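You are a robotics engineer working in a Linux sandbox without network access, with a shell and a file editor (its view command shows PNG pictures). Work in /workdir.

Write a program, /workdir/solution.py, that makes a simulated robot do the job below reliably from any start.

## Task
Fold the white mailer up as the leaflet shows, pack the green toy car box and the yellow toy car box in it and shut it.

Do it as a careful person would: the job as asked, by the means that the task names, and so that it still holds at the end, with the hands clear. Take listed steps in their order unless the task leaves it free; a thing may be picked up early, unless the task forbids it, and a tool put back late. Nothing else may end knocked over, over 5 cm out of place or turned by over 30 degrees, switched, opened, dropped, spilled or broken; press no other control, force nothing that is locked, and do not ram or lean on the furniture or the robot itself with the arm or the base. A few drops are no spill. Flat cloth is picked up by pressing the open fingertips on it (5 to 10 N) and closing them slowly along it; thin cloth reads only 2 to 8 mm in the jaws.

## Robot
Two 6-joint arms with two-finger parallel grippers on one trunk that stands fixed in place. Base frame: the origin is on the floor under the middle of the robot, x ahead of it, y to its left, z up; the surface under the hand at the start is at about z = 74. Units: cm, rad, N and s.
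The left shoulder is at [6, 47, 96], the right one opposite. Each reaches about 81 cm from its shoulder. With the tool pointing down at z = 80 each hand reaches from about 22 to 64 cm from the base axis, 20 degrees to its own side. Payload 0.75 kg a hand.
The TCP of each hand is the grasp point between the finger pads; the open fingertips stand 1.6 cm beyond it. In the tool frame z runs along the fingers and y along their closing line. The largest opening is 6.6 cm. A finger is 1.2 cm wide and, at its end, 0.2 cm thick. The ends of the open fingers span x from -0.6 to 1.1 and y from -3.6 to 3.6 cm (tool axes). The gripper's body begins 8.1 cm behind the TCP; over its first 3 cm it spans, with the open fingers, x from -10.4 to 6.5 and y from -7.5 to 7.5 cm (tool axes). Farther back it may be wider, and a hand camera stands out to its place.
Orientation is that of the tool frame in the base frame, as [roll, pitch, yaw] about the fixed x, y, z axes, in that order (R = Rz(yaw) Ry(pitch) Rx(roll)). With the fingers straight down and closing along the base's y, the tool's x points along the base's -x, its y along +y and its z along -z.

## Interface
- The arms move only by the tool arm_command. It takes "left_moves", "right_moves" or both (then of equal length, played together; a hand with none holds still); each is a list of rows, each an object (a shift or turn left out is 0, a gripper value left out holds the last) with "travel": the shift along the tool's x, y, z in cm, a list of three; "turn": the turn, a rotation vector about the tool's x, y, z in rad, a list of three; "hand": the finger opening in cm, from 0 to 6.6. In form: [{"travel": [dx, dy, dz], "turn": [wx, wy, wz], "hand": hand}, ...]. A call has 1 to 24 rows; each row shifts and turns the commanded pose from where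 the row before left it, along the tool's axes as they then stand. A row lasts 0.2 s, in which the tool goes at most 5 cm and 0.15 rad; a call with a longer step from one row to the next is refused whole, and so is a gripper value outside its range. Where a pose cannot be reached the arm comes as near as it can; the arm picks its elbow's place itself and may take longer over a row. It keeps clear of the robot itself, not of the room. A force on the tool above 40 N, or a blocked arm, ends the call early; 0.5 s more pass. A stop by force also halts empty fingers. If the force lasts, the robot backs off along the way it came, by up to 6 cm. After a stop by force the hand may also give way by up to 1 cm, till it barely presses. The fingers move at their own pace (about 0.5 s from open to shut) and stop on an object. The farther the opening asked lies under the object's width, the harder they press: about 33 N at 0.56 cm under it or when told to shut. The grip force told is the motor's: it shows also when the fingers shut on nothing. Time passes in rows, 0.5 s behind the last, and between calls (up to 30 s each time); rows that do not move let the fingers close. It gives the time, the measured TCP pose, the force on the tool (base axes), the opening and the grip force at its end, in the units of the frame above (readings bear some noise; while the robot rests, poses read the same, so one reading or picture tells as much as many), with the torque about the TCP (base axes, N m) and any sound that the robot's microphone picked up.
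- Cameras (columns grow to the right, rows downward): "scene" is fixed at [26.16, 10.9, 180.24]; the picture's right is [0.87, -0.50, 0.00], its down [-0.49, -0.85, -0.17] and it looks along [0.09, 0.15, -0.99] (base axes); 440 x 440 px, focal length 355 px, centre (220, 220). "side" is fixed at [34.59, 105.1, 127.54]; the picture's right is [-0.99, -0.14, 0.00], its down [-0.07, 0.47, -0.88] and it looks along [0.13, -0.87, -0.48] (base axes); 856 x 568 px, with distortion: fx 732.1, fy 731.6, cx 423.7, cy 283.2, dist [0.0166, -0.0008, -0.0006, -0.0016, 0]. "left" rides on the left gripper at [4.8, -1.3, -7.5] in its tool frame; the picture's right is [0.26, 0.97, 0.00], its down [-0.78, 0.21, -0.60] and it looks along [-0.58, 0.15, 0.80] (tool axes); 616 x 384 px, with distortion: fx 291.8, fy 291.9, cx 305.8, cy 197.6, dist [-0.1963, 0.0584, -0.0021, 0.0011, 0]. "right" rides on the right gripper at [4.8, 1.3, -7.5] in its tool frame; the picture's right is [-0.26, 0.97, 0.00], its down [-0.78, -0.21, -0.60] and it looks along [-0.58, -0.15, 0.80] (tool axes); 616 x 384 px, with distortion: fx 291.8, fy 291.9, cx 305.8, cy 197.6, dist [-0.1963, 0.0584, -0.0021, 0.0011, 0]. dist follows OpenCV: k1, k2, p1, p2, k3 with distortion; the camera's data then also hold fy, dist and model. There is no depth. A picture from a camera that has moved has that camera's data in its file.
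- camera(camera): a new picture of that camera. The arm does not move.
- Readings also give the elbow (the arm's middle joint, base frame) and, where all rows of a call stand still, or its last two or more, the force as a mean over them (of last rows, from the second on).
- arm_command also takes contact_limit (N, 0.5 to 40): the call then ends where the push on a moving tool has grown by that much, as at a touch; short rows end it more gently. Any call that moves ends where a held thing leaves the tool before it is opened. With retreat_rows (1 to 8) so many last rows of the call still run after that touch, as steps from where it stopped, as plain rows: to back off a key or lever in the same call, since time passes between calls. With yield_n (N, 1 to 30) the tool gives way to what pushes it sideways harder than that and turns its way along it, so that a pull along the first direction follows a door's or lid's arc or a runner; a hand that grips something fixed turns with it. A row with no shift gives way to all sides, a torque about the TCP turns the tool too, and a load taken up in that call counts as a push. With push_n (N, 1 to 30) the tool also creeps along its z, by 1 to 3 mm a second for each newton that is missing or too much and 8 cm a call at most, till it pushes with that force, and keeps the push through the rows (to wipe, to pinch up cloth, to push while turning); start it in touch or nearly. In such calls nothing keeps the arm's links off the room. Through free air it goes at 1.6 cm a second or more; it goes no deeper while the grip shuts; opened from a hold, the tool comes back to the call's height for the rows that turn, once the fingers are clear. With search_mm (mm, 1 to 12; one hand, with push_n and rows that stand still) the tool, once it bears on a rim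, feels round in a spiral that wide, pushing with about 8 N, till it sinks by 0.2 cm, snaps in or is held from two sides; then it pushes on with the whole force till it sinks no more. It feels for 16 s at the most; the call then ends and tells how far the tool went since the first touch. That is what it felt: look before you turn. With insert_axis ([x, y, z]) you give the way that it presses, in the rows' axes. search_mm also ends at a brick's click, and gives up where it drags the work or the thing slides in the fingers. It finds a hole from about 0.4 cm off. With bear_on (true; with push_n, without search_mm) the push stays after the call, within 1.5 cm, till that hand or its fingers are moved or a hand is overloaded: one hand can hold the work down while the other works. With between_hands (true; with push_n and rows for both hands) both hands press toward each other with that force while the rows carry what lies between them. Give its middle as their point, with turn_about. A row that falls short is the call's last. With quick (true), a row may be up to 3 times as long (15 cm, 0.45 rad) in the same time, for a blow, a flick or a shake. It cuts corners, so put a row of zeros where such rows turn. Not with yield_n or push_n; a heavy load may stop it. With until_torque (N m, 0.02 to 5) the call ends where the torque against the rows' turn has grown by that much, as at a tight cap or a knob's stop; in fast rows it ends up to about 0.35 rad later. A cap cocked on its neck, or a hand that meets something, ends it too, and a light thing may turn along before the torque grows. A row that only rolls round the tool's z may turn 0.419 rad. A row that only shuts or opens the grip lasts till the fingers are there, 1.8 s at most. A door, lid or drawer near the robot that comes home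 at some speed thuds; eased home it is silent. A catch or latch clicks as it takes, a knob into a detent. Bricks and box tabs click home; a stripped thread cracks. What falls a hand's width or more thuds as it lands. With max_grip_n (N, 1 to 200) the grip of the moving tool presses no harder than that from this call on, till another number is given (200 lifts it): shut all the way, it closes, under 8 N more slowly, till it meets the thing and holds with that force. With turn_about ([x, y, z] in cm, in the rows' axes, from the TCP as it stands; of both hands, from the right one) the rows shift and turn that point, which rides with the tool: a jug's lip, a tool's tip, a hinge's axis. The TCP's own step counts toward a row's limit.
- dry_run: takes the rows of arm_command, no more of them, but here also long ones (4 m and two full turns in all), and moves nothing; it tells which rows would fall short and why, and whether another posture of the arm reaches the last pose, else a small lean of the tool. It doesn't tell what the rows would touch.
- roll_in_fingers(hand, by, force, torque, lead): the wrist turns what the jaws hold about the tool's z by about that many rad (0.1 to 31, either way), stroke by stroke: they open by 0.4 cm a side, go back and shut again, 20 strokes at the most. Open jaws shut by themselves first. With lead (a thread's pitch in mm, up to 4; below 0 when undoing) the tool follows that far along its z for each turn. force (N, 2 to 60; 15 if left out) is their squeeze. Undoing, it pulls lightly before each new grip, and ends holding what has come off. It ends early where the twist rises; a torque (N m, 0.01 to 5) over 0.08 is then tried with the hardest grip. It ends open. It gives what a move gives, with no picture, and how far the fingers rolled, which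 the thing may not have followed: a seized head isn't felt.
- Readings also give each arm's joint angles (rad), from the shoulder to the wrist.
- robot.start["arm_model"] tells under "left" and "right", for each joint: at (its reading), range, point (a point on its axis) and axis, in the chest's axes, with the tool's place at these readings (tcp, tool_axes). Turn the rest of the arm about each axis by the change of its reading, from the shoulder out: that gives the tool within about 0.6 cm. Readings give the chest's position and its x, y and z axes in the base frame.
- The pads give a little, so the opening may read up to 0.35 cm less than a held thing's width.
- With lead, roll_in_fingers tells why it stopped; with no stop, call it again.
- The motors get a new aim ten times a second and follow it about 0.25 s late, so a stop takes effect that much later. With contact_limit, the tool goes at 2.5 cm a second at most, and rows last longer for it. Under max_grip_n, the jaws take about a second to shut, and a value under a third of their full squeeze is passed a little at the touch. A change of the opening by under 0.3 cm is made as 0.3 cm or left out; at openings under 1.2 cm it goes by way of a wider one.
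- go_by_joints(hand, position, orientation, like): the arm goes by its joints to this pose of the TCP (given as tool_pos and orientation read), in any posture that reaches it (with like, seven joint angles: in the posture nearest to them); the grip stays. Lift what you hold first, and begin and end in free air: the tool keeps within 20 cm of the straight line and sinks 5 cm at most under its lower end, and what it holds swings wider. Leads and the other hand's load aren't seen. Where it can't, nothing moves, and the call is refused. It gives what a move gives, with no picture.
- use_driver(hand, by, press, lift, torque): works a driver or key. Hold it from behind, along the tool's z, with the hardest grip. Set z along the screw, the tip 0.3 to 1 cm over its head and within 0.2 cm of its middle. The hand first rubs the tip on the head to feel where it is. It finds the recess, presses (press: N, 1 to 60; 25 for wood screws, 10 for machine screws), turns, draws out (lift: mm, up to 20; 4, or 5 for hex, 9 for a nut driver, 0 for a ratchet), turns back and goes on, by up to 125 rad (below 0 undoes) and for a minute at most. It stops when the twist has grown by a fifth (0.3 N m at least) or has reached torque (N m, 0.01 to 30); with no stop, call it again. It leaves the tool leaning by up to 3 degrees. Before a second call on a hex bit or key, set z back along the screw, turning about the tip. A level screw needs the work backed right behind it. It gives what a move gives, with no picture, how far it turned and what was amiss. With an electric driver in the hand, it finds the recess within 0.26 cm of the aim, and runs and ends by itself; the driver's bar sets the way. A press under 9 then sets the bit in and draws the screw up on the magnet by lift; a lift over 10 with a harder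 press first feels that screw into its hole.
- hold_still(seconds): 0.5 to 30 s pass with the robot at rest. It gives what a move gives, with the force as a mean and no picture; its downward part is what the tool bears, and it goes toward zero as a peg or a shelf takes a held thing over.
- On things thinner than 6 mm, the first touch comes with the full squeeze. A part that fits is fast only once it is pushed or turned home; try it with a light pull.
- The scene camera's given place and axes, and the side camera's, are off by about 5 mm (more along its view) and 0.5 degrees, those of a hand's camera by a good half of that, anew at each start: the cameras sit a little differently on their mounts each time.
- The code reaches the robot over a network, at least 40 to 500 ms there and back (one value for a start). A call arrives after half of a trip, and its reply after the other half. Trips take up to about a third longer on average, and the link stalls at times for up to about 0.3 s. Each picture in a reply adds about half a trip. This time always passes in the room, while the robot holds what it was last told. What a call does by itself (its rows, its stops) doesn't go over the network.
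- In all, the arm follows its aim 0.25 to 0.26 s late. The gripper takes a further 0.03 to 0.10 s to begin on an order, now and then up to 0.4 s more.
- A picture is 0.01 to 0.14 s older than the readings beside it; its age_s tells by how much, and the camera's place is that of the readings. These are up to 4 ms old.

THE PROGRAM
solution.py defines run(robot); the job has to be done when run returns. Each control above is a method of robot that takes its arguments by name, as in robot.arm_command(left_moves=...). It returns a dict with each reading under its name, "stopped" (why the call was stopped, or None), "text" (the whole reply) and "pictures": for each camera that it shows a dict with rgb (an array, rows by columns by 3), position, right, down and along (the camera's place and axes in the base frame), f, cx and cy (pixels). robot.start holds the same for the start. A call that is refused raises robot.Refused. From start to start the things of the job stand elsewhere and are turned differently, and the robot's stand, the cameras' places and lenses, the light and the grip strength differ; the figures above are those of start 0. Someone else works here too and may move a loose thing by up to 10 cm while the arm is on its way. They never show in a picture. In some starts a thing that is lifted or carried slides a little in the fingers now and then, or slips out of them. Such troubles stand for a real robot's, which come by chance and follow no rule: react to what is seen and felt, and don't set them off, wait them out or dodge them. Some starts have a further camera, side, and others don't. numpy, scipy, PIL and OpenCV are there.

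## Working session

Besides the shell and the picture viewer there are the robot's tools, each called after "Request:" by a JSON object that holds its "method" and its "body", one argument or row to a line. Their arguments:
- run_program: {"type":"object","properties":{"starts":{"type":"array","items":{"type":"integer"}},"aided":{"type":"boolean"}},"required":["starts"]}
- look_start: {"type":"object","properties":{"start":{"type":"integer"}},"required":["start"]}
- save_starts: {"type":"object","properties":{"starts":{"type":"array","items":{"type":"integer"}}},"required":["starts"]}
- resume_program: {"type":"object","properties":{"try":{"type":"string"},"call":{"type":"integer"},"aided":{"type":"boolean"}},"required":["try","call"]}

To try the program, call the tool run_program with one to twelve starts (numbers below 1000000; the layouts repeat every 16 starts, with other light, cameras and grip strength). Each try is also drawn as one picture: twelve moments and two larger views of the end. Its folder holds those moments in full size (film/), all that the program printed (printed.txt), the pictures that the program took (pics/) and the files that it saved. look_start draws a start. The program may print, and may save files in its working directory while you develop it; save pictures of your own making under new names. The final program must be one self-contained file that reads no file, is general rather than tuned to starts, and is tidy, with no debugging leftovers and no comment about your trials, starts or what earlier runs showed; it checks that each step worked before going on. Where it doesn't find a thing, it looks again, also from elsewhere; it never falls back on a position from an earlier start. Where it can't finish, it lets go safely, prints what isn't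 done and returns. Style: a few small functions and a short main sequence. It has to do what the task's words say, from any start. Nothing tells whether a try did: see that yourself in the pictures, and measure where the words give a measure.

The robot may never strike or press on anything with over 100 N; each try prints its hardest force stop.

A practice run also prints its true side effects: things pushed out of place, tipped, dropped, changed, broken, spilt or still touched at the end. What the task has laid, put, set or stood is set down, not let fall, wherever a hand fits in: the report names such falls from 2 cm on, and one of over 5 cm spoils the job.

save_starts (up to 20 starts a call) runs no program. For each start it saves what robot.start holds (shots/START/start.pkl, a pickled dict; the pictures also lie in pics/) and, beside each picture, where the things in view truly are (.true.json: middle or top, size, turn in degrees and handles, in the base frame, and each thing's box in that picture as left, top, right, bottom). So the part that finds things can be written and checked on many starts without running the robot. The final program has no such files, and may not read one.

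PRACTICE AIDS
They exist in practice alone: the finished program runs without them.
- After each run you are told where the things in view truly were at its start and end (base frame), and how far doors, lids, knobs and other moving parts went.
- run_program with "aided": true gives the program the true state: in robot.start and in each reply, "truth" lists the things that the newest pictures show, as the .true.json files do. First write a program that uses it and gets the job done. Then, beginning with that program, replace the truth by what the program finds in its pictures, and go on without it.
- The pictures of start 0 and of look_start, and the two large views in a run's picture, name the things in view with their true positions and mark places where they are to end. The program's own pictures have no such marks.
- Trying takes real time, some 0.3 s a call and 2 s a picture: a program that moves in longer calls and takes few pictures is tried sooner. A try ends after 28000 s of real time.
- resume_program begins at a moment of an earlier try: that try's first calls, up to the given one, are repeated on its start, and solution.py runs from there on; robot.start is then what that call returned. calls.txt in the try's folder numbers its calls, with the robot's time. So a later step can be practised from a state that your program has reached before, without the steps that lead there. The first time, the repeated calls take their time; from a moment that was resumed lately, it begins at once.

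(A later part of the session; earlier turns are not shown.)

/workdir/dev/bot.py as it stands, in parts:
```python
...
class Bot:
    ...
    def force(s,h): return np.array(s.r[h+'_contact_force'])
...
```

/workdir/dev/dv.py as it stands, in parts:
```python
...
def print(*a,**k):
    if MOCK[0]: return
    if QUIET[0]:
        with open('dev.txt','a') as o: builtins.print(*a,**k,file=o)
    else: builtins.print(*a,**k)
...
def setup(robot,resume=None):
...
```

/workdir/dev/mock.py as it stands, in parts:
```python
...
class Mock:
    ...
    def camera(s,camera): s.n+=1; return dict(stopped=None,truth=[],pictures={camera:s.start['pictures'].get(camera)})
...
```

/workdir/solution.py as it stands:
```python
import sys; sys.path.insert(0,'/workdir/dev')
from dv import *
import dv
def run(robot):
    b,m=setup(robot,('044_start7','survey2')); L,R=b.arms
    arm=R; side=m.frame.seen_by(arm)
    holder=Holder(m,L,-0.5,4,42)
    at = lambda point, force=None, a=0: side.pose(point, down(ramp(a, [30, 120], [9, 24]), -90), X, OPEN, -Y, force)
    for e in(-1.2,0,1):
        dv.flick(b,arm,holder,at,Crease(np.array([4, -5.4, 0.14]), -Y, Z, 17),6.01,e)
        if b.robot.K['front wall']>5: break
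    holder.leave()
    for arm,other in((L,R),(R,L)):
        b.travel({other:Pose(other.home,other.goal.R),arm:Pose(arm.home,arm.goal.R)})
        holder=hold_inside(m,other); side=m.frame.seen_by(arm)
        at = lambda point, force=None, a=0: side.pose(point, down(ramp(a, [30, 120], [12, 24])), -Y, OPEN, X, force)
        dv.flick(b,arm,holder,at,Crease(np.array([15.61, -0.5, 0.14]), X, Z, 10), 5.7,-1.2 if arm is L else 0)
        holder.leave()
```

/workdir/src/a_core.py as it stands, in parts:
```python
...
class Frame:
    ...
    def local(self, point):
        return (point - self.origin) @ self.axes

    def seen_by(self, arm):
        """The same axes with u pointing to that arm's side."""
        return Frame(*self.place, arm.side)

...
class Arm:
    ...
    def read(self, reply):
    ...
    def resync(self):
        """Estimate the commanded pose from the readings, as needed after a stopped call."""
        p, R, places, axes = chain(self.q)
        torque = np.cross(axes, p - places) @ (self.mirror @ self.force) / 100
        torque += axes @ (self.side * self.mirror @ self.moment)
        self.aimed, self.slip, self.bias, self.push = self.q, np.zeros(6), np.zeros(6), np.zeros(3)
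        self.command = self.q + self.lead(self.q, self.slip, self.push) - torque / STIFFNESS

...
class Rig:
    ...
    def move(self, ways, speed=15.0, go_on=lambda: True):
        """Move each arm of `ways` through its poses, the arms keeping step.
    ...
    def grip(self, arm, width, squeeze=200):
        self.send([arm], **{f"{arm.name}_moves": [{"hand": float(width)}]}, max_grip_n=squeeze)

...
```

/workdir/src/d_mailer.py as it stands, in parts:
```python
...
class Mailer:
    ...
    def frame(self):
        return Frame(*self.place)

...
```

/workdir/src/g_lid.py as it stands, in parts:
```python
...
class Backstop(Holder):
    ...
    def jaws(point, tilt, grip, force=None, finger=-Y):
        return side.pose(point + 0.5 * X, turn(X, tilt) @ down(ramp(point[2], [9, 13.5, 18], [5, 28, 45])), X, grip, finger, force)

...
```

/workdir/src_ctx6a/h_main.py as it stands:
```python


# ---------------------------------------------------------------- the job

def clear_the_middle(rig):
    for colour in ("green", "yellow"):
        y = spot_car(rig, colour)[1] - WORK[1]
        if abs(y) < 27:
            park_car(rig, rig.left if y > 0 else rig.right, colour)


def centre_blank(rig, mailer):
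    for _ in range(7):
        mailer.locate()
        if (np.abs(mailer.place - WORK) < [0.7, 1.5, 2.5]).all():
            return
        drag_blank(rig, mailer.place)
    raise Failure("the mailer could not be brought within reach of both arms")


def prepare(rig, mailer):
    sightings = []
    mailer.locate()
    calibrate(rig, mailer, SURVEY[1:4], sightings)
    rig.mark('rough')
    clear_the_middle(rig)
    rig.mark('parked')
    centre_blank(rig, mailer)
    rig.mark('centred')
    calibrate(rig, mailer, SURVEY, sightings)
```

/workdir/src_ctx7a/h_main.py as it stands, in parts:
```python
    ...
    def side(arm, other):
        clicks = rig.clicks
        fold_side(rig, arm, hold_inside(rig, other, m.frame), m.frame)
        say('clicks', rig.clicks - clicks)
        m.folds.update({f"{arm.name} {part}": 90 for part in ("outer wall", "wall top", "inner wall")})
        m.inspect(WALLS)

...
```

```bash
cd /workdir; cat runs/045*/dev.txt | grep -v '^ *$' | tail -40; cat dev/dv.py; cat src/h_main.py
```

```text
148 FLICK fw 2 [ 0.   -0.15  0.15]
158 FLICK fw 21 [0.   0.07 0.13]
179 FLICK liw 13 [-0.11  0.    0.1 ]
207 FLICK riw 16 [0.5  0.   0.14]
"""dev helpers on top of src/*.py"""
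import sys,os,re,pickle,glob,json,traceback,builtins
for _f in sorted(glob.glob('/workdir/src/[a-y]_*.py')): exec(compile(open(_f).read(),_f,'exec'))
QUIET=[0]; MOCK=[0]
def print(*a,**k):
    if MOCK[0]: return
    if QUIET[0]:
        with open('dev.txt','a') as o: builtins.print(*a,**k,file=o)
    else: builtins.print(*a,**k)
np.set_printoptions(precision=2,suppress=True,linewidth=200)
def site(frames=None): return '>'.join(f'{f.name}:{f.lineno}' for f in frames or traceback.extract_stack() if re.search(r'src/[d-g]_',f.filename))
def tfolds(T):
    if isinstance(T,list): T={t['name'].replace('white mailer ',''):t for t in T}
    K={k.replace('lid wing','wing').replace('tuck flap','tuck'):t['now'] for k,t in T.items() if 'now' in t}
    if 'white mailer' in T and 'yaw' in T['white mailer']:
        v=turn(Z,T['white mailer']['yaw'])[:,1]
        def ang(k,out):
            a=np.array(T[k]['axis']); a=a*(1 if abs(a[2])>.3 and a[2]>0 or abs(a[2])<=.3 and a@v*out*(1 if T[k]['pivot'][2]<76 and (np.array(T[k]['pivot'])-T['white mailer']['centre'])@v*out>5.4 else -1)>0 else -1)
            return float(np.degrees(np.arctan2(a[2],a@v*out)))
        for h in('left','right'):
            for e,out in(('front',-1),('back',1)):
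                if f'{h} {e} ear' in T and f'{e} wall' not in K: K[f'{e} wall']=ang(f'{h} {e} ear',out)
        for h in('left','right'):
            if f'{h} lid wing' in T and 'lid' not in K and 'back wall' in K: K['lid']=(ang(f'{h} lid wing',1)-K['back wall']+90)%360-90
    return K
class Counter:
    def __init__(s,robot): s.r=robot; s.n=0; s.K={}; s.T={}; s.start=robot.start; s.Refused=robot.Refused; s.m=None
    def __getattr__(s,k):
        f=getattr(s.r,k)
        def g(**kw):
            r=f(**kw); s.n+=1
            if MOCK[0]: return r
            if 'truth' in r and r.get('pictures'):
                s.truth=r['truth']; s.K.update(tfolds(s.truth)); s.T.update({t['name'].replace('white mailer ',''):t for t in s.truth})
            with open('log.pkl','ab') as o: pickle.dump(dict(n=s.n,kind=k,kw=kw,r={a:b for a,b in r.items() if a!='pictures'},site=site(),place=s.m.place,K=dict(s.K),arms={a.name:(a.offset,a.aimed,a.push) for a in s.m.rig.arms}),o)
            extra=[l[:150] for l in r.get('text','').split('\n') if l and not re.match(r'(t:|left_|right_|chest|stops so|left joints|right joints)',l)] if k!='camera' else []
            if extra: print(s.n,'>>',site(),extra)
            return r
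        return g
def readlog(run):
    L=[]
    with open(sorted(glob.glob(f'/workdir/runs/{run}*'))[-1]+'/log.pkl','rb') as f:
        while True:
            try: L.append(pickle.load(f))
            except EOFError: return L
AB={n:''.join(w[0] for w in n.split())+('g' if 'wing' in n else '') for n in PANELS}
_measure=Mailer.measure
def measure(s,views,expected,scans):
    before=s.place.copy(),dict(s.folds); _measure(s,views,expected,scans); c=s.rig.robot
    if MOCK[0]: return
    tp=np.array([*c.T['white mailer']['centre'][:2],c.T['white mailer']['yaw']]) if c.T else s.place
    with open('views.pkl','ab') as o: pickle.dump((c.n,[(v.raw,v.R,v.eye,v.hidden) for v in views],expected,scans,before,tp,dict(c.K)),o)
    K=c.K or s.folds; told=s.__dict__.setdefault('told',{}); err=lambda k:s.angle(k)-K[k]; e=(s.place-tp+[0,0,180])%[999,999,360]; e=np.r_[(s.place-tp)[:2],e[2]-180]
    print(c.n,'SEEN',tp.round(1),e.round(1) if np.abs(e/[.5,.5,1.5]).max()>1 else '',' '.join(f"{AB[k]}{a:.0f}"+(f"{err(k):+.0f}" if abs(err(k))>4.5 else '') for k,a in K.items() if abs(a-told.get(k,0))>3 or (any(k in x[0] for x in scans) and abs(err(k))>4.5)))
    told.update(K)
Mailer.measure=measure
_view=View.__init__
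def view(s,picture,*a): _view(s,picture,*a); s.raw=picture
View.__init__=view
_flick=flick
def flick(rig,arm,holder,at,crease,width,effort):
    r=_flick(rig,arm,holder,at,crease,width,effort); c=rig.robot
    if c.T:
        c.camera(camera=arm.name); k={6.01:'front wall',4.91:'right back ear',5.7:arm.name+' inner wall'}[width]
        print(c.n,'FLICK',AB[k],round(c.K.get(k,-99)),(r.at-crease.at).round(2))
    return r
_back=back_off
def back_off(rig):
    print(rig.robot.n,'BACKOFF',site(traceback.extract_tb(sys.exc_info()[2]))); _back(rig)
SHORT='survey1 parkg parky fetch survey2 front back rears lears walls lside rside green yellow lwing rwing shut'.split()
def setup(robot,resume=None):
    c=Counter(robot); QUIET[0]=1; st=None
    if resume:
        st=pickle.load(open(glob.glob(f'/workdir/runs/{resume[0]}*')[0]+f'/state/{resume[1]}.pkl','rb'))
        c.n=st['n']; c.start=st['start']; c.K=st.get('K',{})
    b=Rig(c); m=c.m=Mailer(b); robot.rig=b
    if st:
        for a in b.arms: a.__dict__.update(st[a.name])
        m.place,m.folds,b.scene_pose,m.contents=st['mailer']
    return b,m
def mark(b,m,name):
    if MOCK[0]: return
    r=b.robot.hold_still(seconds=0.5); [a.read(r) for a in b.arms]; os.makedirs('state',exist_ok=True)
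    pickle.dump(dict(n=b.robot.n,start=dict(b.robot.start),K=b.robot.K,mailer=(m.place,m.folds,b.scene_pose,m.contents),left=b.left.__dict__,right=b.right.__dict__),open(f'state/{name}.pkl','wb'))
    print('MARK',name,b.robot.n)
def drive(robot,resume=None,until=None):
    b,m=setup(robot,resume); S=dict(zip(SHORT,plan_job(m)))
    for k in SHORT[SHORT.index(resume[1])+1 if resume else 0:]:
        try: carry_out(b,S[k])
        except Failure as e:
            print('FAILED',k,e); builtins.print('FAILED',k,e); back_off(b); return
        mark(b,m,k)
        if k==until: break


# ---------------------------------------------------------------- the steps

# `act` gets the number of earlier attempts; `check` looks whether the step is done.
Step = namedtuple("Step", "name act check attempts", defaults=(4,))
ENDS = {"front": -1, "back": 1}
SIDE_PARTS = "outer wall", "wall top", "inner wall"


def sweep(name, low, high, step):
    return [{name: angle} for angle in range(low, high + 1, step)]


WALLS = sweep("back wall", 51, 99, 3), sweep("front wall", 52, 104, 4)


def centre(mailer, place, slack):
    """Bring the mailer back to where the next step can reach it."""
    for _ in range(4):
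        if mailer.lies_at(place, slack):
            return
        if mailer.angle("back wall") < 74 or mailer.angle("left outer wall") < 10:
            drag_blank(mailer, place)
        else:
            arm = nearer_arm(mailer.rig, mailer.place - [0, 4, 0])
            take_lid(mailer, arm)
            leave_lid(mailer, arm, place)
        mailer.inspect({}, *WALLS if mailer.angle("back wall") >= 50 else ())
    raise Failure("the mailer could not be brought back within reach")


def survey_step(mailer, poses, sightings):
    def act(_):
        mailer.locate()
        calibrate(mailer.rig, mailer, poses, sightings)
        surveyed.append(poses)

    surveyed = []
    return Step("find the mailer and check the arms against it", act, lambda: bool(surveyed), 2)


def parking_step(rig, colour):
    in_the_way = lambda place: abs(place[1] - WORK[1]) < 27

    def act(_):
        place = spot_car(rig, colour)
        if in_the_way(place):
            arm = nearer_arm(rig, place)
            put_aside(rig, arm, pick_car(rig, arm, colour, place))

    return Step(f"move the {colour} toy car box out of the way", act, lambda: not in_the_way(spot_car(rig, colour)), 6)


def fetching_step(mailer):
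    def check():
        mailer.locate()
        return mailer.lies_at(WORK, [0.7, 1.5, 2.5])

    def act(attempt):
        if attempt or not check():
            drag_blank(mailer, WORK)

    return Step("bring the mailer within reach of both arms", act, check, 8)


def wall_step(mailer, end, fold, *scans):
    def act(attempt):
        centre(mailer, WORK + [0.3, 0, 0], [1.3, 2, 4])
        fold(mailer, attempt)

    def check():
        mailer.inspect({f"{end} wall": 82}, sweep(f"{end} wall", 0, 105, 3), *scans)
        return mailer.angle(f"{end} wall") > 64

    return Step(f"fold the {end} wall up", act, check)


def ears_step(mailer, arm, other):
    ears = {f"{arm.name} {end} ear": sign for end, sign in ENDS.items()}

    def act(_):
        centre(mailer, *STANDING)
        holder = hold_inside(mailer, other)
        for name, end in ears.items():
            if mailer.angle(name) < 78:
                fold_ear(mailer.rig, arm, holder, end)
        holder.leave()

    def check():
        mailer.inspect(dict.fromkeys(ears, 93), *WALLS, *(sweep(name, -35, 115, 5) for name in ears))
        return min(map(mailer.angle, ears)) >= 78

    return Step(f"fold the {arm.name} ears in", act, check)


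def standing_step(mailer):
    leaning = lambda limit: [end for end in ENDS if mailer.angle(f"{end} wall") < limit]

    def act(attempt):
        if leaning(79):
            centre(mailer, *STANDING)
            holder = hold_inside(mailer, mailer.rig.right)
            for end in leaning(79):
                stand_wall(mailer.rig, mailer.rig.left, holder, ENDS[end], mailer.angle(f"{end} wall"), attempt)
            holder.leave()

    def check():
        mailer.inspect({}, *WALLS)
        return not leaning(74)

    return Step("stand the front and back walls upright", act, check)


def side_step(mailer, arm, other):
    rig, parts = mailer.rig, [f"{arm.name} {part}" for part in SIDE_PARTS]

    def act(attempt):
        centre(mailer, *STANDING)
        holder, clicks = hold_inside(mailer, other), rig.clicks
        raise_side(rig, arm, holder, attempt)
        roll_side(rig, arm, holder)
        latch_side(rig, arm, mailer.frame.seen_by(arm), clicks)

    def check():
        shapes = [(90, 90, 90)] + [(outer, 0.2 * roll, 0.8 * roll) for outer in range(0, 76, 15) for roll in range(0, 121, 30)]
        mailer.inspect(dict.fromkeys(parts, 90), [dict(zip(parts, shape)) for shape in shapes], *WALLS)
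        return min(map(mailer.angle, parts)) > 80

    return Step(f"fold the {arm.name} side wall up and lock it", act, check)


def packing_step(mailer, colour):
    def act(_):
        centre(mailer, WORK, [1.3, 1.5, 3])
        pack_car(mailer, colour)

    def check():
        mailer.inspect()
        return colour in mailer.contents

    return Step(f"pack the {colour} toy car box", act, check, 7)


def wing_step(mailer, arm, other, place):
    name = f"{arm.name} wing"

    def act(attempt):
        centre(mailer, WORK, [1.5, 1.8, 4])
        fold_wing(mailer, arm, other, 160 + 3 * attempt)
        leave_lid(mailer, other, place)

    def check():
        mailer.inspect({name: 90}, sweep("lid", -12, 12, 3), sweep(name, 0, 120, 4))
        return mailer.angle(name) > 83

    return Step(f"fold the lid's {name} in", act, check)


def shutting_step(mailer):
    rig = mailer.rig

    def act(_):
        if mailer.angle("tuck") < 20:
            centre(mailer, SHUTTING, [1.3, 1.5, 3])
        stop = Backstop(mailer, rig.left)
        if mailer.angle("tuck") < 35:
            crease_tuck(rig, rig.right, stop)
        shut_lid(rig, rig.right, stop)

    def check():
        mailer.inspect({"lid": 90, "tuck": 90}, sweep("lid", -6, 93, 3), sweep("tuck", 0, 110, 5))
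        return mailer.angle("lid") > 84

    return Step("shut the lid", act, check)


def plan_job(mailer):
    """The steps in the leaflet's order."""
    rig, sightings = mailer.rig, []
    left, right = rig.arms
    return [
        survey_step(mailer, SURVEY[1:4], sightings),
        *(parking_step(rig, colour) for colour in COLOURS),
        fetching_step(mailer),
        survey_step(mailer, SURVEY, sightings),
        wall_step(mailer, "front", fold_front_wall, *(sweep(f"{arm.name} front ear", -48, 24, 6) for arm in rig.arms)),
        wall_step(mailer, "back", fold_back_wall, WALLS[1]),
        ears_step(mailer, right, left), ears_step(mailer, left, right),
        standing_step(mailer),
        side_step(mailer, left, right), side_step(mailer, right, left),
        *(packing_step(mailer, colour) for colour in COLOURS),
        wing_step(mailer, left, right, WORK), wing_step(mailer, right, left, SHUTTING),
        shutting_step(mailer),
    ]


def back_off(rig):
    """Let go of whatever the hands hold and draw them back; a toy car box is set down first."""
    for arm in rig.arms:
        with suppress(Failure):
            if holds_car(arm):
                tip, R = arm.now[:2]
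                rig.move({arm: Pose(np.r_[tip[:2], TABLE + CAR_HOLD + 0.1], R)}, speed=4)
        with suppress(Failure):
            rig.grip(arm, min(arm.width + 2, OPEN))
            tip, R = arm.now[:2]
            rig.move({arm: [Pose(tip - 7 * R[:, 2] + rise * Z, R) for rise in (0.5, 3)]}, speed=8)


def carry_out(rig, step):
    for attempt in range(step.attempts):
        try:
            step.act(attempt)
        except Failure as trouble:
            print(f"{step.name}: {trouble}")
            back_off(rig)
        if step.check():
            return
    raise Failure(f"no success in {step.attempts} attempts")


def run(robot):
    rig = Rig(robot)
    todo = plan_job(Mailer(rig))
    try:
        while todo:
            carry_out(rig, todo[0])
            todo.pop(0)
        print("The mailer is folded, packed and shut.")
    except Failure as trouble:
        back_off(rig)
        print(f"Stopped: {trouble}. Not done: {'; '.join(step.name for step in todo)}.")
```

```bash
cd /workdir; cat dev/tr.py; python3 dev/tr.py 044_start14 336 372; ls runs | tail -50 | tr '\n' ' '
```

```text
"""trace of tips: tr.py run from to"""
import sys; sys.path.insert(0,'/workdir/dev')
from dv import *
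a=sys.argv; st=pickle.load(open(glob.glob(sorted(glob.glob(f"/workdir/runs/{a[1]}*"))[-1]+"/state/*.pkl")[0] if len(a)<5 else glob.glob(f"/workdir/runs/{a[4]}/state/*.pkl")[0],"rb"))
A={h:Arm(h,st['start']) for h in('left','right')}; f=lambda p,d=1:' '.join(f'{x:.{d}f}' for x in p)
for l in readlog(a[1]):
    if l['kind']!='arm_command' or not int(a[2])<=l['n']<=int(a[3]): continue
    o=''; F=Frame(*l['place'])
    for h,m in A.items():
        m.read(l['r']); m.offset,m.aimed,_=l['arms'][h]
        if h+'_moves' in l['kw']:
            p=m.now; e=(p.tip-m.goal.tip)@F.axes
            o+=f" | {h[0]}{len(l['kw'][h+'_moves'])} {f(F.local(p.tip))} w{m.width:.2f} F {f(m.force@F.axes,0)}"+(f" err {f(e)}" if np.abs(e).max()>.35 else '')
    print(l['n'],l['site'].split('>')[-2 if 'against' in l['site'] else -1],o)
336 __init__:35  | r24 3.0 -0.9 9.3 w0.00 F 6 -5 1
337 __init__:35  | r2 1.5 -1.4 9.0 w0.00 F 7 -5 1
339 __init__:35  | r3 1.6 -1.5 1.1 w0.00 F -2 0 2
340 __init__:35  | r1 1.4 -1.0 1.3 w0.00 F 6 -5 1
341 __init__:35  | r1 1.7 -1.3 0.9 w0.00 F -6 5 -4
342 __init__:35  | r1 1.3 -1.3 1.5 w0.00 F -0 0 -4
343 __init__:36  | r5 1.5 -1.3 0.5 w0.00 F 1 -1 21
344 flick:61  | l3 -22.9 -5.0 13.8 w6.60 F -0 3 -2
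345 flick:61  | l18 -22.8 -4.8 14.0 w6.60 F -3 -4 -0
346 flick:61  | l8 -19.1 -0.4 8.1 w6.60 F -4 -4 1
347 flick:61  | l2 -18.9 -0.5 3.7 w6.60 F 0 2 2
348 flick:62  | l3 -18.8 -0.6 1.4 w6.60 F 1 1 3
349 flick:63  | l2 -18.8 -0.7 0.9 w6.60 F -2 -1 18
350 flick:65  | l5 -18.0 -0.5 0.9 w6.60 F -17 -6 9 | r5 1.4 -1.3 0.5 w0.00 F 11 -1 25
351 flick:68  | l4 -15.8 -0.5 5.7 w6.60 F -11 -3 6 err -0.7 -0.0 -0.2 | r4 1.5 -1.3 0.5 w0.00 F 10 -4 21
352 flick:69  | l6 -18.0 -0.5 5.2 w6.60 F 3 5 -2 | r6 1.5 -1.3 0.5 w0.00 F 4 -2 26
354 raise_side:194  | l5 -18.7 -0.8 1.3 w6.60 F 0 0 2
355 raise_side:198  | l15 -7.9 -0.4 8.8 w6.60 F -7 -4 1 | r15 1.5 -1.3 0.5 w0.00 F 5 -2 24
356 raise_side:199  | l11 -16.9 -0.5 14.3 w6.60 F -0 -0 -4 | r11 1.5 -1.3 0.5 w0.00 F 2 -1 22
357 roll_side:218  | l7 -23.2 -2.5 1.6 w0.00 F -1 -3 3
358 roll_side:221  | l19 -9.4 -2.3 6.3 w5.36 F -4 -5 3 | r19 1.5 -1.3 0.5 w0.00 F 4 -2 23
359 roll_side:222  | l8 -6.9 -2.1 3.8 w4.21 F -5 -4 3 | r8 1.5 -1.3 0.5 w0.00 F 2 -1 23
360 leave:43  | r4 1.3 -1.2 0.6 w0.00 F 5 -3 5
361 leave:46  | r7 13.2 -1.4 10.2 w0.00 F -6 5 -1
362 roll_side:226  | l15 -8.0 -0.5 1.4 w1.90 F 6 4 -3
363 roll_side:227  | l1 -8.4 -0.5 1.4 w0.86 F 5 4 -3
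364 roll_side:228  | l1 -8.4 -0.5 1.4 w0.83 F 5 5 -3
365 latch_side:236  | l1 -8.4 -0.5 1.4 w0.83 F 6 4 -4
366 latch_side:237  | l7 -8.2 -0.5 1.3 w0.83 F -10 -7 28 err 0.2 0.1 0.8
367 latch_side:238  | l4 -8.1 -0.4 1.3 w0.83 F 3 2 2 err 0.3 0.2 0.6
368 latch_side:240  | l1 -8.0 -0.4 1.3 w2.83 F 4 3 0 err 0.3 0.2 0.6
369 latch_side:242  | l5 -7.8 -1.8 7.9 w2.78 F -0 -0 -4
370 latch_side:243  | l2 -7.9 -1.8 7.3 w0.83 F 2 2 2
371   | l1 -7.9 -1.9 7.3 w2.86 F -1 -1 1
372   | l7 -8.1 -3.8 17.1 w1.95 F 1 -0 -4
002_start0 003_start0 004_start0 005_start0 006_start0 007_start0 008_start0 009_start0 010_start14 011_start14 012_start14 013_start14 014_start14 015_start14 016_start14 017_start14 018_start14 019_start14 020_start14 021_start14 022_start14 023_start14 024_start14 025_start14 026_start14 027_start14 028_start14 029_start14 030_start14 031_start14 032_start14 033_start14 034_start14 035_start14 036_start14 037_start14 038_start14 039_start14 040_start14 041_start14 042_start0 042_start14 043_start0 043_start14 044_start0 044_start14 044_start3 044_start7 045_start7 
```

```bash
cd /workdir; cat src/b_model.py src/d_mailer.py
```

```text
# ---------------------------------------------------------------- the mailer

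CARD = 0.28
Panel = namedtuple("Panel", "parent hinge out outline")


def cut_pattern():
    """Each panel of the flat blank: what it hangs on, where, which way it lies, and its outline."""
    both = lambda half: half + [(-u, v) for u, v in half[::-1]]
    along = lambda half: half + [(u, -v) for u, v in half[::-1]]
    ear = [(8.49, 5.6), (12.92, 5.6), (13.4, 6.05), (13.4, 9.62), (10.9, 11.04), (8.49, 11.2)]
    panels = {
        "base": Panel(None, 0, X, both([(8.83, -5.4), (8.83, 5.4)])),
        "front wall": Panel("base", 5.4, -Y, both([(0.55, -10.5), (1.08, -11.41), (8.49, -11.41), (8.49, -5.4)])),
        "back wall": Panel("base", 5.4, Y, both([(8.49, 5.4), (8.49, 11.5)])),
        "lid": Panel("back wall", 11.5, Y, both([(7.7, 11.5), (7.7, 21.9)])),
        "tuck": Panel("lid", 21.9, Y, both([(7.24, 21.9), (7.24, 25.4), (6.94, 26.32), (6.24, 27.09), (5.25, 27.43)])),
    }
    for hand, side in (("right", 1), ("left", -1)):
        for name, parent, hinge, outline in [
            ("front ear", "front wall", 8.49, [(u, -v) for u, v in ear]),
            ("back ear", "back wall", 8.49, ear),
            ("wing", "lid", 7.7, [(7.7, 11.7), (9.0, 11.95), (10.3, 12.8), (11.6, 14.2), (12.86, 16.15), (12.86, 19.42), (7.7, 21.22)]),
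            ("outer wall", "base", 8.83, along([(8.83, 5.49), (14.95, 5.49)])),
            ("wall top", f"{hand} outer wall", 14.95, along([(14.95, 5.09), (15.61, 5.06)])),
            ("inner wall", f"{hand} wall top", 15.61, along([(15.61, 5.06), (21.31, 4.78), (21.31, 3.7), (21.6, 3.6), (21.6, 1.9), (21.31, 1.8)])),
        ]:
            panels[f"{hand} {name}"] = Panel(parent, hinge, side * X, [(side * u, v) for u, v in outline])
    return panels


PANELS = cut_pattern()


def place_panels(folds):
    """Rotation and shift of each panel in the mailer's axes, for fold angles in degrees."""
    placed = {"base": (np.eye(3), np.zeros(3))}
    for name, panel in list(PANELS.items())[1:]:
        R, shift = placed[panel.parent]
        pivot, fold = panel.hinge * panel.out + CARD / 2 * Z, turn(np.cross(panel.out, Z), folds.get(name, 0.0))
        placed[name] = R @ fold, shift + R @ (pivot - fold @ pivot)
    return placed


WORK = np.array([37.2, 5.0, -90.0])                     # where both arms reach all of the mailer
STANDING = WORK + [1.3, 0, 0], [1.8, 1.5, 4]            # the same with its walls up, and how far it may be off
SHUTTING = np.array([37.2, 2.0, -90.0])                 # nearer to the right arm, which shuts the lid
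LOOSE = [name for name in NAMES[1:] if "top" not in name and "inner" not in name]


class Mailer:
    """Where the mailer lies, how far each of its flaps is folded and what is in it, as last seen."""

    def __init__(self, rig):
        self.rig, self.place, self.folds, self.contents = rig, WORK, {}, set()

    @property
    def frame(self):
        return Frame(*self.place)

    @property
    def shape(self):
        return Shape(self.frame, self.folds)

    def locate(self):
        """Search the whole table for the flat blank, with the hands out of the way."""
        for u in (31, 36, 26):
            stand_clear(self.rig, u)
            view = self.rig.look()
            place = search(view, self.place, self.folds, np.arange(-270, 90, 4))
            self.place, _ = fit([view], [(0.1, 0.7)], place, self.folds, [], (6, 3, 2))
            score = view.score(self.shape)
            if len(score) > 150 and score.mean() > 0.2:
                self.rig.scene_pose = view.R, view.eye
                return
        raise Failure("the mailer was not found")

    def track(self, view):
        """The place that best explains a scene view: the last one, adjusted, or one found by a search."""
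        found = self.place
        for _ in range(2):
            found = search(view, found, self.folds, found[2] + np.arange(-36, 37, 4))
        near, far = (fit([view], [(0, 0)], start, self.folds, [], (7, 4, 2))[0] for start in (self.place, found))
        return far if self.evidence([view], far, self.folds) > self.evidence([view], near, self.folds) + 12 else near

    @staticmethod
    def evidence(views, place, folds):
        return sum(view.score(Shape(Frame(*place), folds)).sum() for view in views)

    def confirm(self):
        """Make sure, before a hand comes down, that the mailer still lies where it was."""
        view = self.rig.look()
        place = self.track(view)
        better = self.evidence([view], place, self.folds) > self.evidence([view], self.place, self.folds) + 12
        if better and (np.abs(place - self.place) > [1, 1, 4]).any():
            raise Failure("the mailer has moved")

    def inspect(self, expected=None, *scans):
        """Look at the mailer from above and, with the hands' cameras, from both sides."""
        rig = self.rig
        rig.travel({arm: Frame(*WORK, arm.side).pose([23, 0.5, 12], down(20), X, OPEN) for arm in rig.arms}, clear=9, exact=False)
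        self.measure([rig.look(arm) for arm in (None, *rig.arms)], expected or {}, scans)

    def measure(self, views, expected, scans):
        """Fit the place and the folds to views, the scene's first; each scan lists folds to be tried."""
        before = self.folds
        self.folds = max({**before, **expected}, before, key=lambda folds: self.evidence(views, self.place, folds))
        self.place = self.track(views[0])
        self.folds = {**before, **expected}
        for scan in scans:
            self.folds = max(({**self.folds, **folds} for folds in scan), key=lambda folds: self.evidence(views, self.place, folds))
        slacks = [(0, 0)] + [(0.4, 0.15)] * (len(views) - 1)
        self.place, self.folds = fit(views, slacks, self.place, self.folds, [name for name in LOOSE if name in self.folds], (4, 3, 2))

    def angle(self, name):
        return self.folds.get(name, 0.0)

    def lies_at(self, place, slack):
        return bool((np.abs(self.place - place) < slack).all())


def stand_clear(rig, u=31, cameras=(Y, -Y)):
    """Both hands go to the sides, high up, with the least turn of the wrist."""
    def aside(arm):
        poses = [Frame(*WORK, arm.side).pose([u, 6, 24], down(18, -90), camera, OPEN) for camera in cameras]
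        return min(poses, key=lambda pose: np.abs(arm.joints_for(pose, POSTURE) - arm.aimed).max())

    rig.swing({arm: aside(arm) for arm in rig.arms})


# ---------------------------------------------------------------- calibration

SURVEY = [  # fingertips, fingers and camera of the poses from which a hand sees the flat blank
    ([11, -3, 13], down(8), -Y),
    ([13, 3, 13], down(20), X),
    ([20, 0, 13], down(68, -10), Z),
    ([10, 6, 14], down(42), -X),
    ([10, 7, 12], down(18, -40), Y),
    ([12, 8, 9], down(50, -8), Y),
    ([11, -3, 7], down(48, 5), -Y),
    ([13, -6, 10], down(22, -95), X - 0.5 * Y),
]


def sight_blank(view, place):
    """Find the pose of a hand's camera from the flat blank; False if the blank is not made out."""
    shape = Shape(Frame(*place), {})
    _, _, pixel, normal, wood = view.edges(shape)
    shifts = np.mgrid[-56:57:4, -56:57:4].reshape(2, -1).T
    pale = np.where(view.hidden > 0, np.nan, view.pale)
    probe = lambda k: view.sample(pale, shifts[:, None] + (pixel + k * normal)[wood])
    right, below = shifts[sum(np.nansum(np.clip(probe(-k) - probe(k), -0.2, 0.2), 1) for k in (4, 9, 15)).argmax()]
    view.R = view.R @ spin(np.array([below, -right, 0]) / view.focal[0] / 1.1)
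    fit([view], [(8, 4)], place, {}, [], (18, 12, 8, 5, 3, 2), place_slack=0)
    score = view.score(shape)
    return (score > 0).sum() > 70 and score.mean() > 0.12


def adjust(rig, sightings):
    """Fit the errors of the joint readings, of the cameras' mounts and of the scene camera to the sightings."""
    pivot = np.array([37, 10, TABLE])
    slack = np.r_[np.tile(np.r_[np.radians([3.0] * 6 + [0.35] * 3), [0.3] * 3], 2), np.radians(0.6), 1.2, 1.2, 0.05]

    def errors(z):
        x, rows = z * slack, []
        for arm, own in zip(rig.arms, x[:24].reshape(2, 12)):
            arm.offset, arm.mount = own[:6], own[6:]
        twist = spin(x[24] * Z)
        for arm, q, seen_axes, seen_place in sightings:
            (axes, place), tip = arm.lens(q), arm.true_pose(q).tip
            swing = twist @ seen_axes @ axes.T
            rows += [(pivot + twist @ (seen_place - pivot) + x[25:] + swing @ (tip - place) - tip) / 0.1, rotvec(swing) / 0.005]
        return np.r_[np.arcsinh(np.ravel(rows) / 2) * 2, z]

    z = least_squares(errors, np.zeros(len(slack))).x
    errors(z)
    x = z * slack
    moved = lambda R, p: (spin(x[24] * Z) @ R, pivot + spin(x[24] * Z) @ (p - pivot) + x[25:])
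    rig.scene_pose = moved(*rig.scene_pose)
    sightings[:] = [(arm, q, *moved(R, p)) for arm, q, R, p in sightings]


def calibrate(rig, mailer, poses, sightings):
    """Look at the blank with both hands from these poses; sightings count only if it has stayed in place."""
    for _ in range(3):
        place, new = mailer.place, []
        frame = Frame(WORK[0], np.clip(place[1], 5, 10), WORK[2])
        for pose in poses:
            rig.swing({arm: frame.seen_by(arm).pose(*pose, OPEN) for arm in rig.arms})
            views = {arm: rig.look(arm) for arm in rig.arms}
            new += [(arm, arm.q, view.R, view.eye) for arm, view in views.items() if sight_blank(view, place)]
        mailer.locate()
        if np.abs(mailer.place - place).max() < 0.4 and all(sum(row[0] is arm for row in new) > 1 for arm in rig.arms):
            sightings += new
            adjust(rig, sightings)
            return mailer.locate()
    raise Failure("the hands' cameras did not make out the mailer")


# ---------------------------------------------------------------- bringing the blank to the middle

def drag_blank(mailer, goal, push=18.0):
    """Slide the mailer toward a place with shut fingers pressed on it: one hand fetches it, two turn it."""
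    rig, place = mailer.rig, mailer.place
    if mailer.angle("back wall") < 20 and (abs(place[1] - goal[1]) > 6 or place[0] > 39):
        spots, goal = {rig.left if place[1] > goal[1] - 4 else rig.right: 0}, [36, goal[1], place[2]]
    else:
        spots = dict.fromkeys(rig.arms, 12.5)
    ways = {}
    for arm, u in spots.items():
        work = Frame(*WORK, arm.side)
        tips = np.array([Frame(*stage, arm.side)([u, 0, CARD]) for stage in np.linspace(place, goal, 8)])
        R = aim(work.axes @ down(25), -work.axes[:, 1])
        ways[arm] = [Pose(tip, R, 0.0, push * (0.38 * unit(step) - Z)) for tip, step in zip(tips, np.gradient(tips, axis=0))]
    rig.travel({arm: Pose(way[0].tip + 1.5 * Z, way[0].R, 0.0) for arm, way in ways.items()}, clear=8)
    rig.move({arm: way[0]._replace(force=-push * Z) for arm, way in ways.items()}, speed=2)
    rig.move(ways, speed=6)
    rig.move({arm: [Pose(arm.now.tip + rise * Z, arm.now.R) for rise in (0, 6)] for arm in ways})
```

```bash
cd /workdir; ls runs/033_start14 runs/032_start14 runs/034_start14; cat runs/033_start14/dev.txt | cut -c1-170 | tail -70; ls src_ctx7a; grep -n "def latch" -A32 src_ctx7a/e_fold.py | head -60
```

```text
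runs/032_start14:
calls.txt
film
film.png
log.pkl
pics
printed.txt
solution.py
state

runs/033_start14:
calls.txt
film
film.png
log.pkl
pics
printed.txt
solution.py
state

runs/034_start14:
calls.txt
film
film.png
log.pkl
pics
printed.txt
solution.py
state
a_core.py
b_model.py
c_sight.py
d_mailer.py
e_fold.py
f_pack.py
g_lid.py
h_main.pycat: runs/033_start14/dev.txt: No such file or directory
```

```bash
cd /workdir; cat runs/033_start14/printed.txt | cut -c1-190 | tail -62; cat runs/033_start14/solution.py | head -60; grep -n "grip(arm, 0, 8)" -B8 -A22 src_ctx7a/e_fold.py
```

```text
220 >> ['stopped in row 2 (left hand): the held thing left the tool; the commanded pose is now the measured one']
221 2.2 l tip [-7.9  -2.3   1.49] F [-3. -2. -2.] w 2.21
    [88.9, 80.8, 84.9, 89.8, 89.3] 1.6
224 >> ['stopped in row 1 (left hand): the held thing left the tool; the commanded pose is now the measured one']
224 1.3 l tip [-8.36 -1.84  1.68] F [-1. -2. -0.] w 1.3
    [89.8, 69.5, 109.0, 89.5, 89.5] 0.1
226 shut l tip [-8.37 -1.85  1.69] F [-0.  0.  2.] w 0.91
    [89.9, 70.1, 109.9, 89.5, 89.5] 10.7
MARK pinched call 228
230 8 l tip [-8.36 -1.85  1.55] F [ 1.  2. 16.] w 0.94
    [89.8, 74.0, 106.2, 89.5, 89.5] 11.4
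233 16 l tip [-8.38 -1.96  1.26] F [ 4.  5. 15.] w 0.94
    [89.7, 76.5, 103.7, 89.5, 89.5] 11.8
236 24 l tip [-8.38 -2.19  0.77] F [ 8.  7. 16.] w 0.96
    [89.7, 79.1, 101.3, 89.5, 89.4] 12.1
238 >> ['heard: click, click']
239 tilt l tip [-8.54 -2.19  0.56] F [-5. -1. 11.] w 1.2
    [90.4, 80.2, 100.2, 90.0, 90.0] 8.6
241 open l tip [-8.85 -2.16  0.61] F [-5. -2. 11.] w 1.95
    [89.6, 80.0, 100.1, 89.5, 89.5] 0.2
243 open l tip [-7.13 -2.24  1.19] F [ 7.  4. -5.] w 3.95
    [89.6, 78.7, 100.5, 89.5, 89.5] 0.1
import sys; sys.path.insert(0,'/workdir/dev')
from dv import *
def run(robot):
    b=Dev(robot,('032','astride')); L,R=b.arms; arm=L; rig=b
    F=b.mem['F']=Frame(39.7,5.5,-90)
    holder=Holder.__new__(Holder); holder.rig=b; holder.arm=R
    holder.pose=F.seen_by(R).pose([1.3,-1.3,CARD+.05],down(25),Y+.6*X,force=-22*Z)
    side = F.seen_by(arm)
    def jaws(w, lean, grip, force=None):
        return side.pose([9.0,-2.1,w], turn(Y, lean) @ turn(X, 10) @ -Z, -Y, grip, X, force)
    def st(tag):
        rig.show(arm,tag); f=rig.reply.get('left_gripper_force'); T=rig.truth(arm.name,quiet=True); print('   ',[T[k]['now'] for k in('left outer wall','left wall top','left inner wall','left front ear','left back ear') if k in T],f)
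    def go(p):
        for k in range(2): holder.against(arm,[p],speed=2)
    go(jaws(1.5,5,2.2)); st('2.2')
    go(jaws(1.5,5,1.3)); st('1.3')
    rig.grip(arm,0,max_grip_n=8); st('shut')
    b.mark('pinched')
    for f in (8,16,24):
        p=jaws(1.2,5,0.9,-f*Z)._replace(grip=None); go(p); st(f)
    p=jaws(1.0,-10,0.9,-10*Z)._replace(grip=None); go(p); st('tilt')
    rig.grip(arm,2,max_grip_n=200); st('open')
    rig.move({arm:jaws(1.5,0,4)},speed=2); st('open')
```

```bash
cd /workdir; cat >> dev/dv.py <<'EOF'
def rejoin(robot,resume):
    """state from a mark, arms as they are now"""
    b,m=setup(robot,resume)
    for a in b.arms: a.read(robot.start); a.resync()
    return b,m
def show(b,m,arm,tag,*names):
    c=b.robot; c.camera(camera=arm.name); F=m.frame.seen_by(arm); R=F.axes.T@arm.now.R[:,2]
    print(c.n,tag,F.local(arm.now.tip),f'lean {np.degrees(np.arctan2(-R[0],-R[2])):.0f} w{arm.width:.2f} g{arm.squeeze:.0f} F',(arm.force@F.axes).round(),[round(c.K.get(k,-99),1) for k in names or [f'{arm.name} {p}' for p in SIDE_PARTS]],'clicks',b.clicks)
EOF
cat > solution.py <<'EOF'
import sys; sys.path.insert(0,'/workdir/dev')
from dv import *
def run(robot):
    b,m=rejoin(robot,('044_start14','walls')); arm=b.left; side=m.frame.seen_by(arm); jaws=partial(on_side,side)
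    st=lambda t:show(b,m,arm,t)
    st('start')
    b.move({arm: jaws([8.5, 0, 1.4], 5, 1.6)},speed=2); st('lean5')
    b.grip(arm,0); st('hard')
    wall=side.local(arm.now.tip)[0]
    for lean in (5,2,-1,-4,-7,-10,-13):
        b.move({arm:jaws([wall,0,1.2],lean,None,-12*Z)},speed=1); st(lean)
        if b.clicks>=2: break
    b.move({arm:jaws([wall,0,1.2],2,None,-12*Z)},speed=1); st('back')
    if b.clicks<2:
        b.grip(arm,1.3); st('open')
        b.grip(arm,0,10); st('soft')
        for w,f in((1,16),(0.7,22),(0.4,24)):
            b.move({arm:jaws([wall,0,w],2,None,-f*Z)},speed=1); st(f)
EOF
```

```text
(no output)
```

Request:
{"method": "resume_program", "body": {
  "try": "044_start14",
  "call": 362,
  "aided": true
}}

```text
start 14: the program ran to its end; ended at 852 s after 31 calls; force stops 0; side effects: swap mailer left side is still touched; swap mailer left inner is still touched; picture: runs/046_start14/film.png
truly, at the start (base frame, cm): white mailer middle [32.3, 14.4, 74.1], turned -96.0 degrees; green toy car box middle [49.6, 42.4, 74.9], turned -28.0 degrees; white mailer inside top [32.7, 14.4, 74.3], turned -96.0 degrees; yellow toy car box middle [38.9, -11.4, 74.9], turned 20.0 degrees; white mailer right inner wall middle [30.2, -4.1, 74.1], turned to 0.0 degrees (shut 90.0, open 0.0); white mailer right wall top middle [30.6, -0.8, 74.1], turned to 0.0 degrees (shut 90.0, open 0.0); white mailer right back ear middle [39.3, 2.7, 74.1], turned to 0.0 degrees (shut 90.0, open 0.0); white mailer right outer wall middle [31.0, 2.6, 74.1], turned to -0.0 degrees (shut 90.0, open 0.0); white mailer right lid wing middle [47.8, 2.7, 74.1], turned to 0.0 degrees (shut 90.0, open 0.0); white mailer right front ear middle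 [22.8, 4.6, 74.1], turned to -0.0 degrees (shut 90.0, open 0.0); white mailer back wall middle [40.7, 13.5, 74.1], turned to -0.0 degrees (shut 90.0, open 0.0); white mailer lid middle [48.9, 12.6, 74.1], turned to -0.0 degrees (shut 90.0, open 0.0); white mailer front wall middle [23.9, 15.4, 74.1], turned to 0.0 degrees (shut 90.0, open 0.0); white mailer left inner wall middle [34.4, 32.9, 74.1], turned to 0.0 degrees (shut 90.0, open 0.0); white mailer left wall top middle [34.0, 29.6, 74.1], turned to 0.0 degrees (shut 90.0, open 0.0); white mailer left back ear middle [41.8, 24.3, 74.1], turned to 0.0 degrees (shut 90.0, open 0.0)
truly, at the end (base frame, cm): white mailer middle [40.8, 4.1, 74.2], turned -93.0 degrees; green toy car box middle [49.6, 42.4, 74.9], turned -28.0 degrees; white mailer inside top [41.2, 4.1, 74.4], turned -93.0 degrees; yellow toy car box middle [51.4, -24.9, 74.9], turned -10.0 degrees; white mailer left front ear middle [37.7, 12.8, 77.3], turned to 89.8 degrees (shut 90.0, open 0.0); white mailer left outer wall middle [41.1, 12.9, 77.2], turned to 90.3 degrees (shut 90.0, open 0.0); white mailer left inner wall middle [41.1, 12.3, 77.6], turned to 117.7 degrees (shut 90.0, open 0.0); white mailer left wall top middle [41.1, 12.6, 80.4], turned to 62.0 degrees (shut 90.0, open 0.0); white mailer left back ear middle [44.6, 12.5, 77.4], turned to 89.8 degrees (shut 90.0, open 0.0); white mailer front wall middle [35.0, 4.4, 77.2], turned to 82.7 degrees (shut 90.0, open 0.0); white mailer right front ear middle [37.0, -4.0, 77.5], turned to 94.1 degrees (shut 90.0, open 0.0); white mailer right lid wing middle [47.5, -6.1, 85.5], turned to 0.0 degrees (shut 90.0, open 0.0); white mailer right back ear middle [43.9, -4.4, 77.5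], turned to 93.3 degrees (shut 90.0, open 0.0); white mailer right wall top middle [40.1, -11.2, 74.3], turned to -0.2 degrees (shut 90.0, open 0.0); white mailer right outer wall middle [40.2, -7.8, 74.3], turned to 0.2 degrees (shut 90.0, open 0.0); white mailer back wall middle [46.6, 3.9, 77.2], turned to 80.8 degrees (shut 90.0, open 0.0)
truly, parts that move: white mailer right inner wall turns from 90 (shut) to 0 (open) degrees: 0 at the start, -0.3 to 0 on the way, -0.3 at the end; white mailer right wall top turns from 90 (shut) to 0 (open) degrees: 0 at the start, -0.2 to 0.4 on the way, -0.2 at the end; white mailer right back ear turns from 90 (shut) to 0 (open) degrees: 0 at the start, -46.5 to 172 on the way, 93.3 at the end; white mailer right outer wall turns from 90 (shut) to 0 (open) degrees: -0 at the start, -0.2 to 1.6 on the way, 0.2 at the end; white mailer right lid wing turns from 90 (shut) to 0 (open) degrees: 0 at the start, 0 to 0.1 on the way, 0 at the end; white mailer right front ear turns from 90 (shut) to 0 (open) degrees: -0 at the start, -72.8 to 172 on the way, 94.1 at the end; white mailer back wall turns from 90 (shut) to 0 (open) degrees: -0 at the start, -0 to 87.5 on the way, 80.8 at the end; white mailer lid turns from 90 (shut) to 0 (open) degrees: -0 at the start, -0 to 2 on the way, 1 at the end
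```

```bash
cd /workdir; cat runs/046*/dev.txt
```

```text
336 start [ 8.04 -0.5   1.45] lean 2 w1.90 g16 F [-6.  3. -3.] [90.4, 44.3, 123.9] clicks 0
338 lean5 [ 8.58 -0.7   1.72] lean 6 w1.79 g12 F [-5.  4.  0.] [90.4, 45.3, 123.5] clicks 0
340 hard [ 8.67 -0.75  1.68] lean 7 w0.83 g27 F [-5.  2.  0.] [90.5, 56.3, 123.0] clicks 0
342 5 [ 8.41 -0.67  1.57] lean 6 w0.83 g28 F [ 8. -5. 19.] [90.4, 57.2, 122.1] clicks 0
344 2 [ 8.33 -0.68  1.57] lean 3 w0.83 g27 F [ 7. -5. 18.] [90.4, 57.7, 121.7] clicks 0
346 -1 [ 8.25 -0.65  1.55] lean 0 w0.83 g28 F [ 7. -5. 16.] [90.4, 58.4, 121.1] clicks 0
348 -4 [ 8.27 -0.66  1.55] lean -3 w0.83 g28 F [ 8. -5. 13.] [90.4, 59.2, 120.3] clicks 0
350 -7 [ 8.29 -0.64  1.55] lean -6 w0.88 g30 F [ 8. -5. 13.] [90.4, 60.1, 119.5] clicks 0
352 -10 [ 7.99 -0.58  1.54] lean -8 w0.94 g32 F [ 8. -4. 13.] [90.4, 60.9, 118.7] clicks 0
354 -13 [ 7.62 -0.44  1.9 ] lean -10 w0.99 g33 F [ 9. -3. 16.] [90.4, 61.9, 117.8] clicks 0
356 back [ 8.   -1.05  1.48] lean 3 w0.83 g28 F [-5.  4.  4.] [90.4, 60.3, 119.3] clicks 0
358 open [ 8.24 -1.23  1.32] lean 3 w1.17 g3 F [-3. -0.  1.] [90.4, 56.5, 120.3] clicks 0
360 soft [ 8.34 -1.21  1.29] lean 3 w0.83 g21 F [-2.  0.  6.] [90.4, 59.6, 120.0] clicks 0
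362 16 [ 8.33 -1.2   1.28] lean 3 w0.83 g21 F [ 5. -5. 22.] [90.4, 60.3, 119.3] clicks 0
364 22 [ 8.3  -1.18  1.26] lean 3 w0.83 g21 F [ 5. -6. 29.] [90.4, 61.0, 118.6] clicks 0
366 24 [ 8.26 -1.15  1.13] lean 3 w0.86 g22 F [ 7. -9. 34.] [90.3, 61.9, 117.8] clicks 0
```

```bash
cd /workdir; ls runs/046_start14/pics | head -20; cat dev/mont.py; python3 - <<'EOF'
import cv2,glob,numpy as np
f=sorted(glob.glob('runs/046_start14/pics/*left.png'))
ims=[cv2.resize(cv2.imread(f[i])[60:384,120:520],None,fx=1.6,fy=1.6) for i in (1,3)] 
cv2.imwrite('view/a.png',np.hstack(ims))
EOF
```

```text
412_left.json
412_left.png
414_left.json
414_left.png
416_left.json
416_left.png
419_left.json
419_left.png
421_left.json
421_left.png
423_left.json
423_left.png
425_left.json
425_left.png
427_left.json
427_left.png
429_left.json
429_left.png
431_left.json
431_left.png
import sys,glob,cv2,numpy as np
# usage: mont.py run cam[,cam] cols [x0 y0 x1 y1 scale] [from:to]
run=sorted(glob.glob(f'/workdir/runs/{sys.argv[1]}*'))[-1] if sys.argv[1]!='last' else sorted(glob.glob('/workdir/runs/*'))[-1]
cams=sys.argv[2].split(','); cols=int(sys.argv[3]); a=sys.argv[4:]
sl=slice(None)
if a and ':' in a[-1]: sl=slice(*[int(x) if x else None for x in a.pop().split(':')])
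fs=[f for f in sorted(glob.glob(run+'/pics/*.png'),key=lambda f:int(f.split('/')[-1].split('_')[0])) if f[:-4].split('_')[-1] in cams and '/000_' not in f][sl]
ims=[]
for f in fs:
    im=cv2.imread(f)
    if f[:-4].split('_')[-1] in('left','right'): im=im[::-1,::-1]
    if len(a)>=4: im=im[int(a[1]):int(a[3]),int(a[0]):int(a[2])]
    s=float(a[-1]) if len(a) in(1,5) else 1
    im=cv2.resize(im,None,fx=s,fy=s,interpolation=cv2.INTER_CUBIC if s>1 else cv2.INTER_AREA)
    cv2.putText(im,f.split('/')[-1][:-4],(3,14),0,0.5,(0,255,255),1); ims.append(im)
H=max(i.shape[0] for i in ims);W=max(i.shape[1] for i in ims)
out=np.zeros((H*((len(ims)+cols-1)//cols),W*min(cols,len(ims)),3),np.uint8)
for k,i in enumerate(ims): out[k//cols*H:k//cols*H+i.shape[0],k%cols*W:k%cols*W+i.shape[1]]=i
cv2.imwrite('/workdir/view/a.png',out); print(run,len(ims),out.shape)
```

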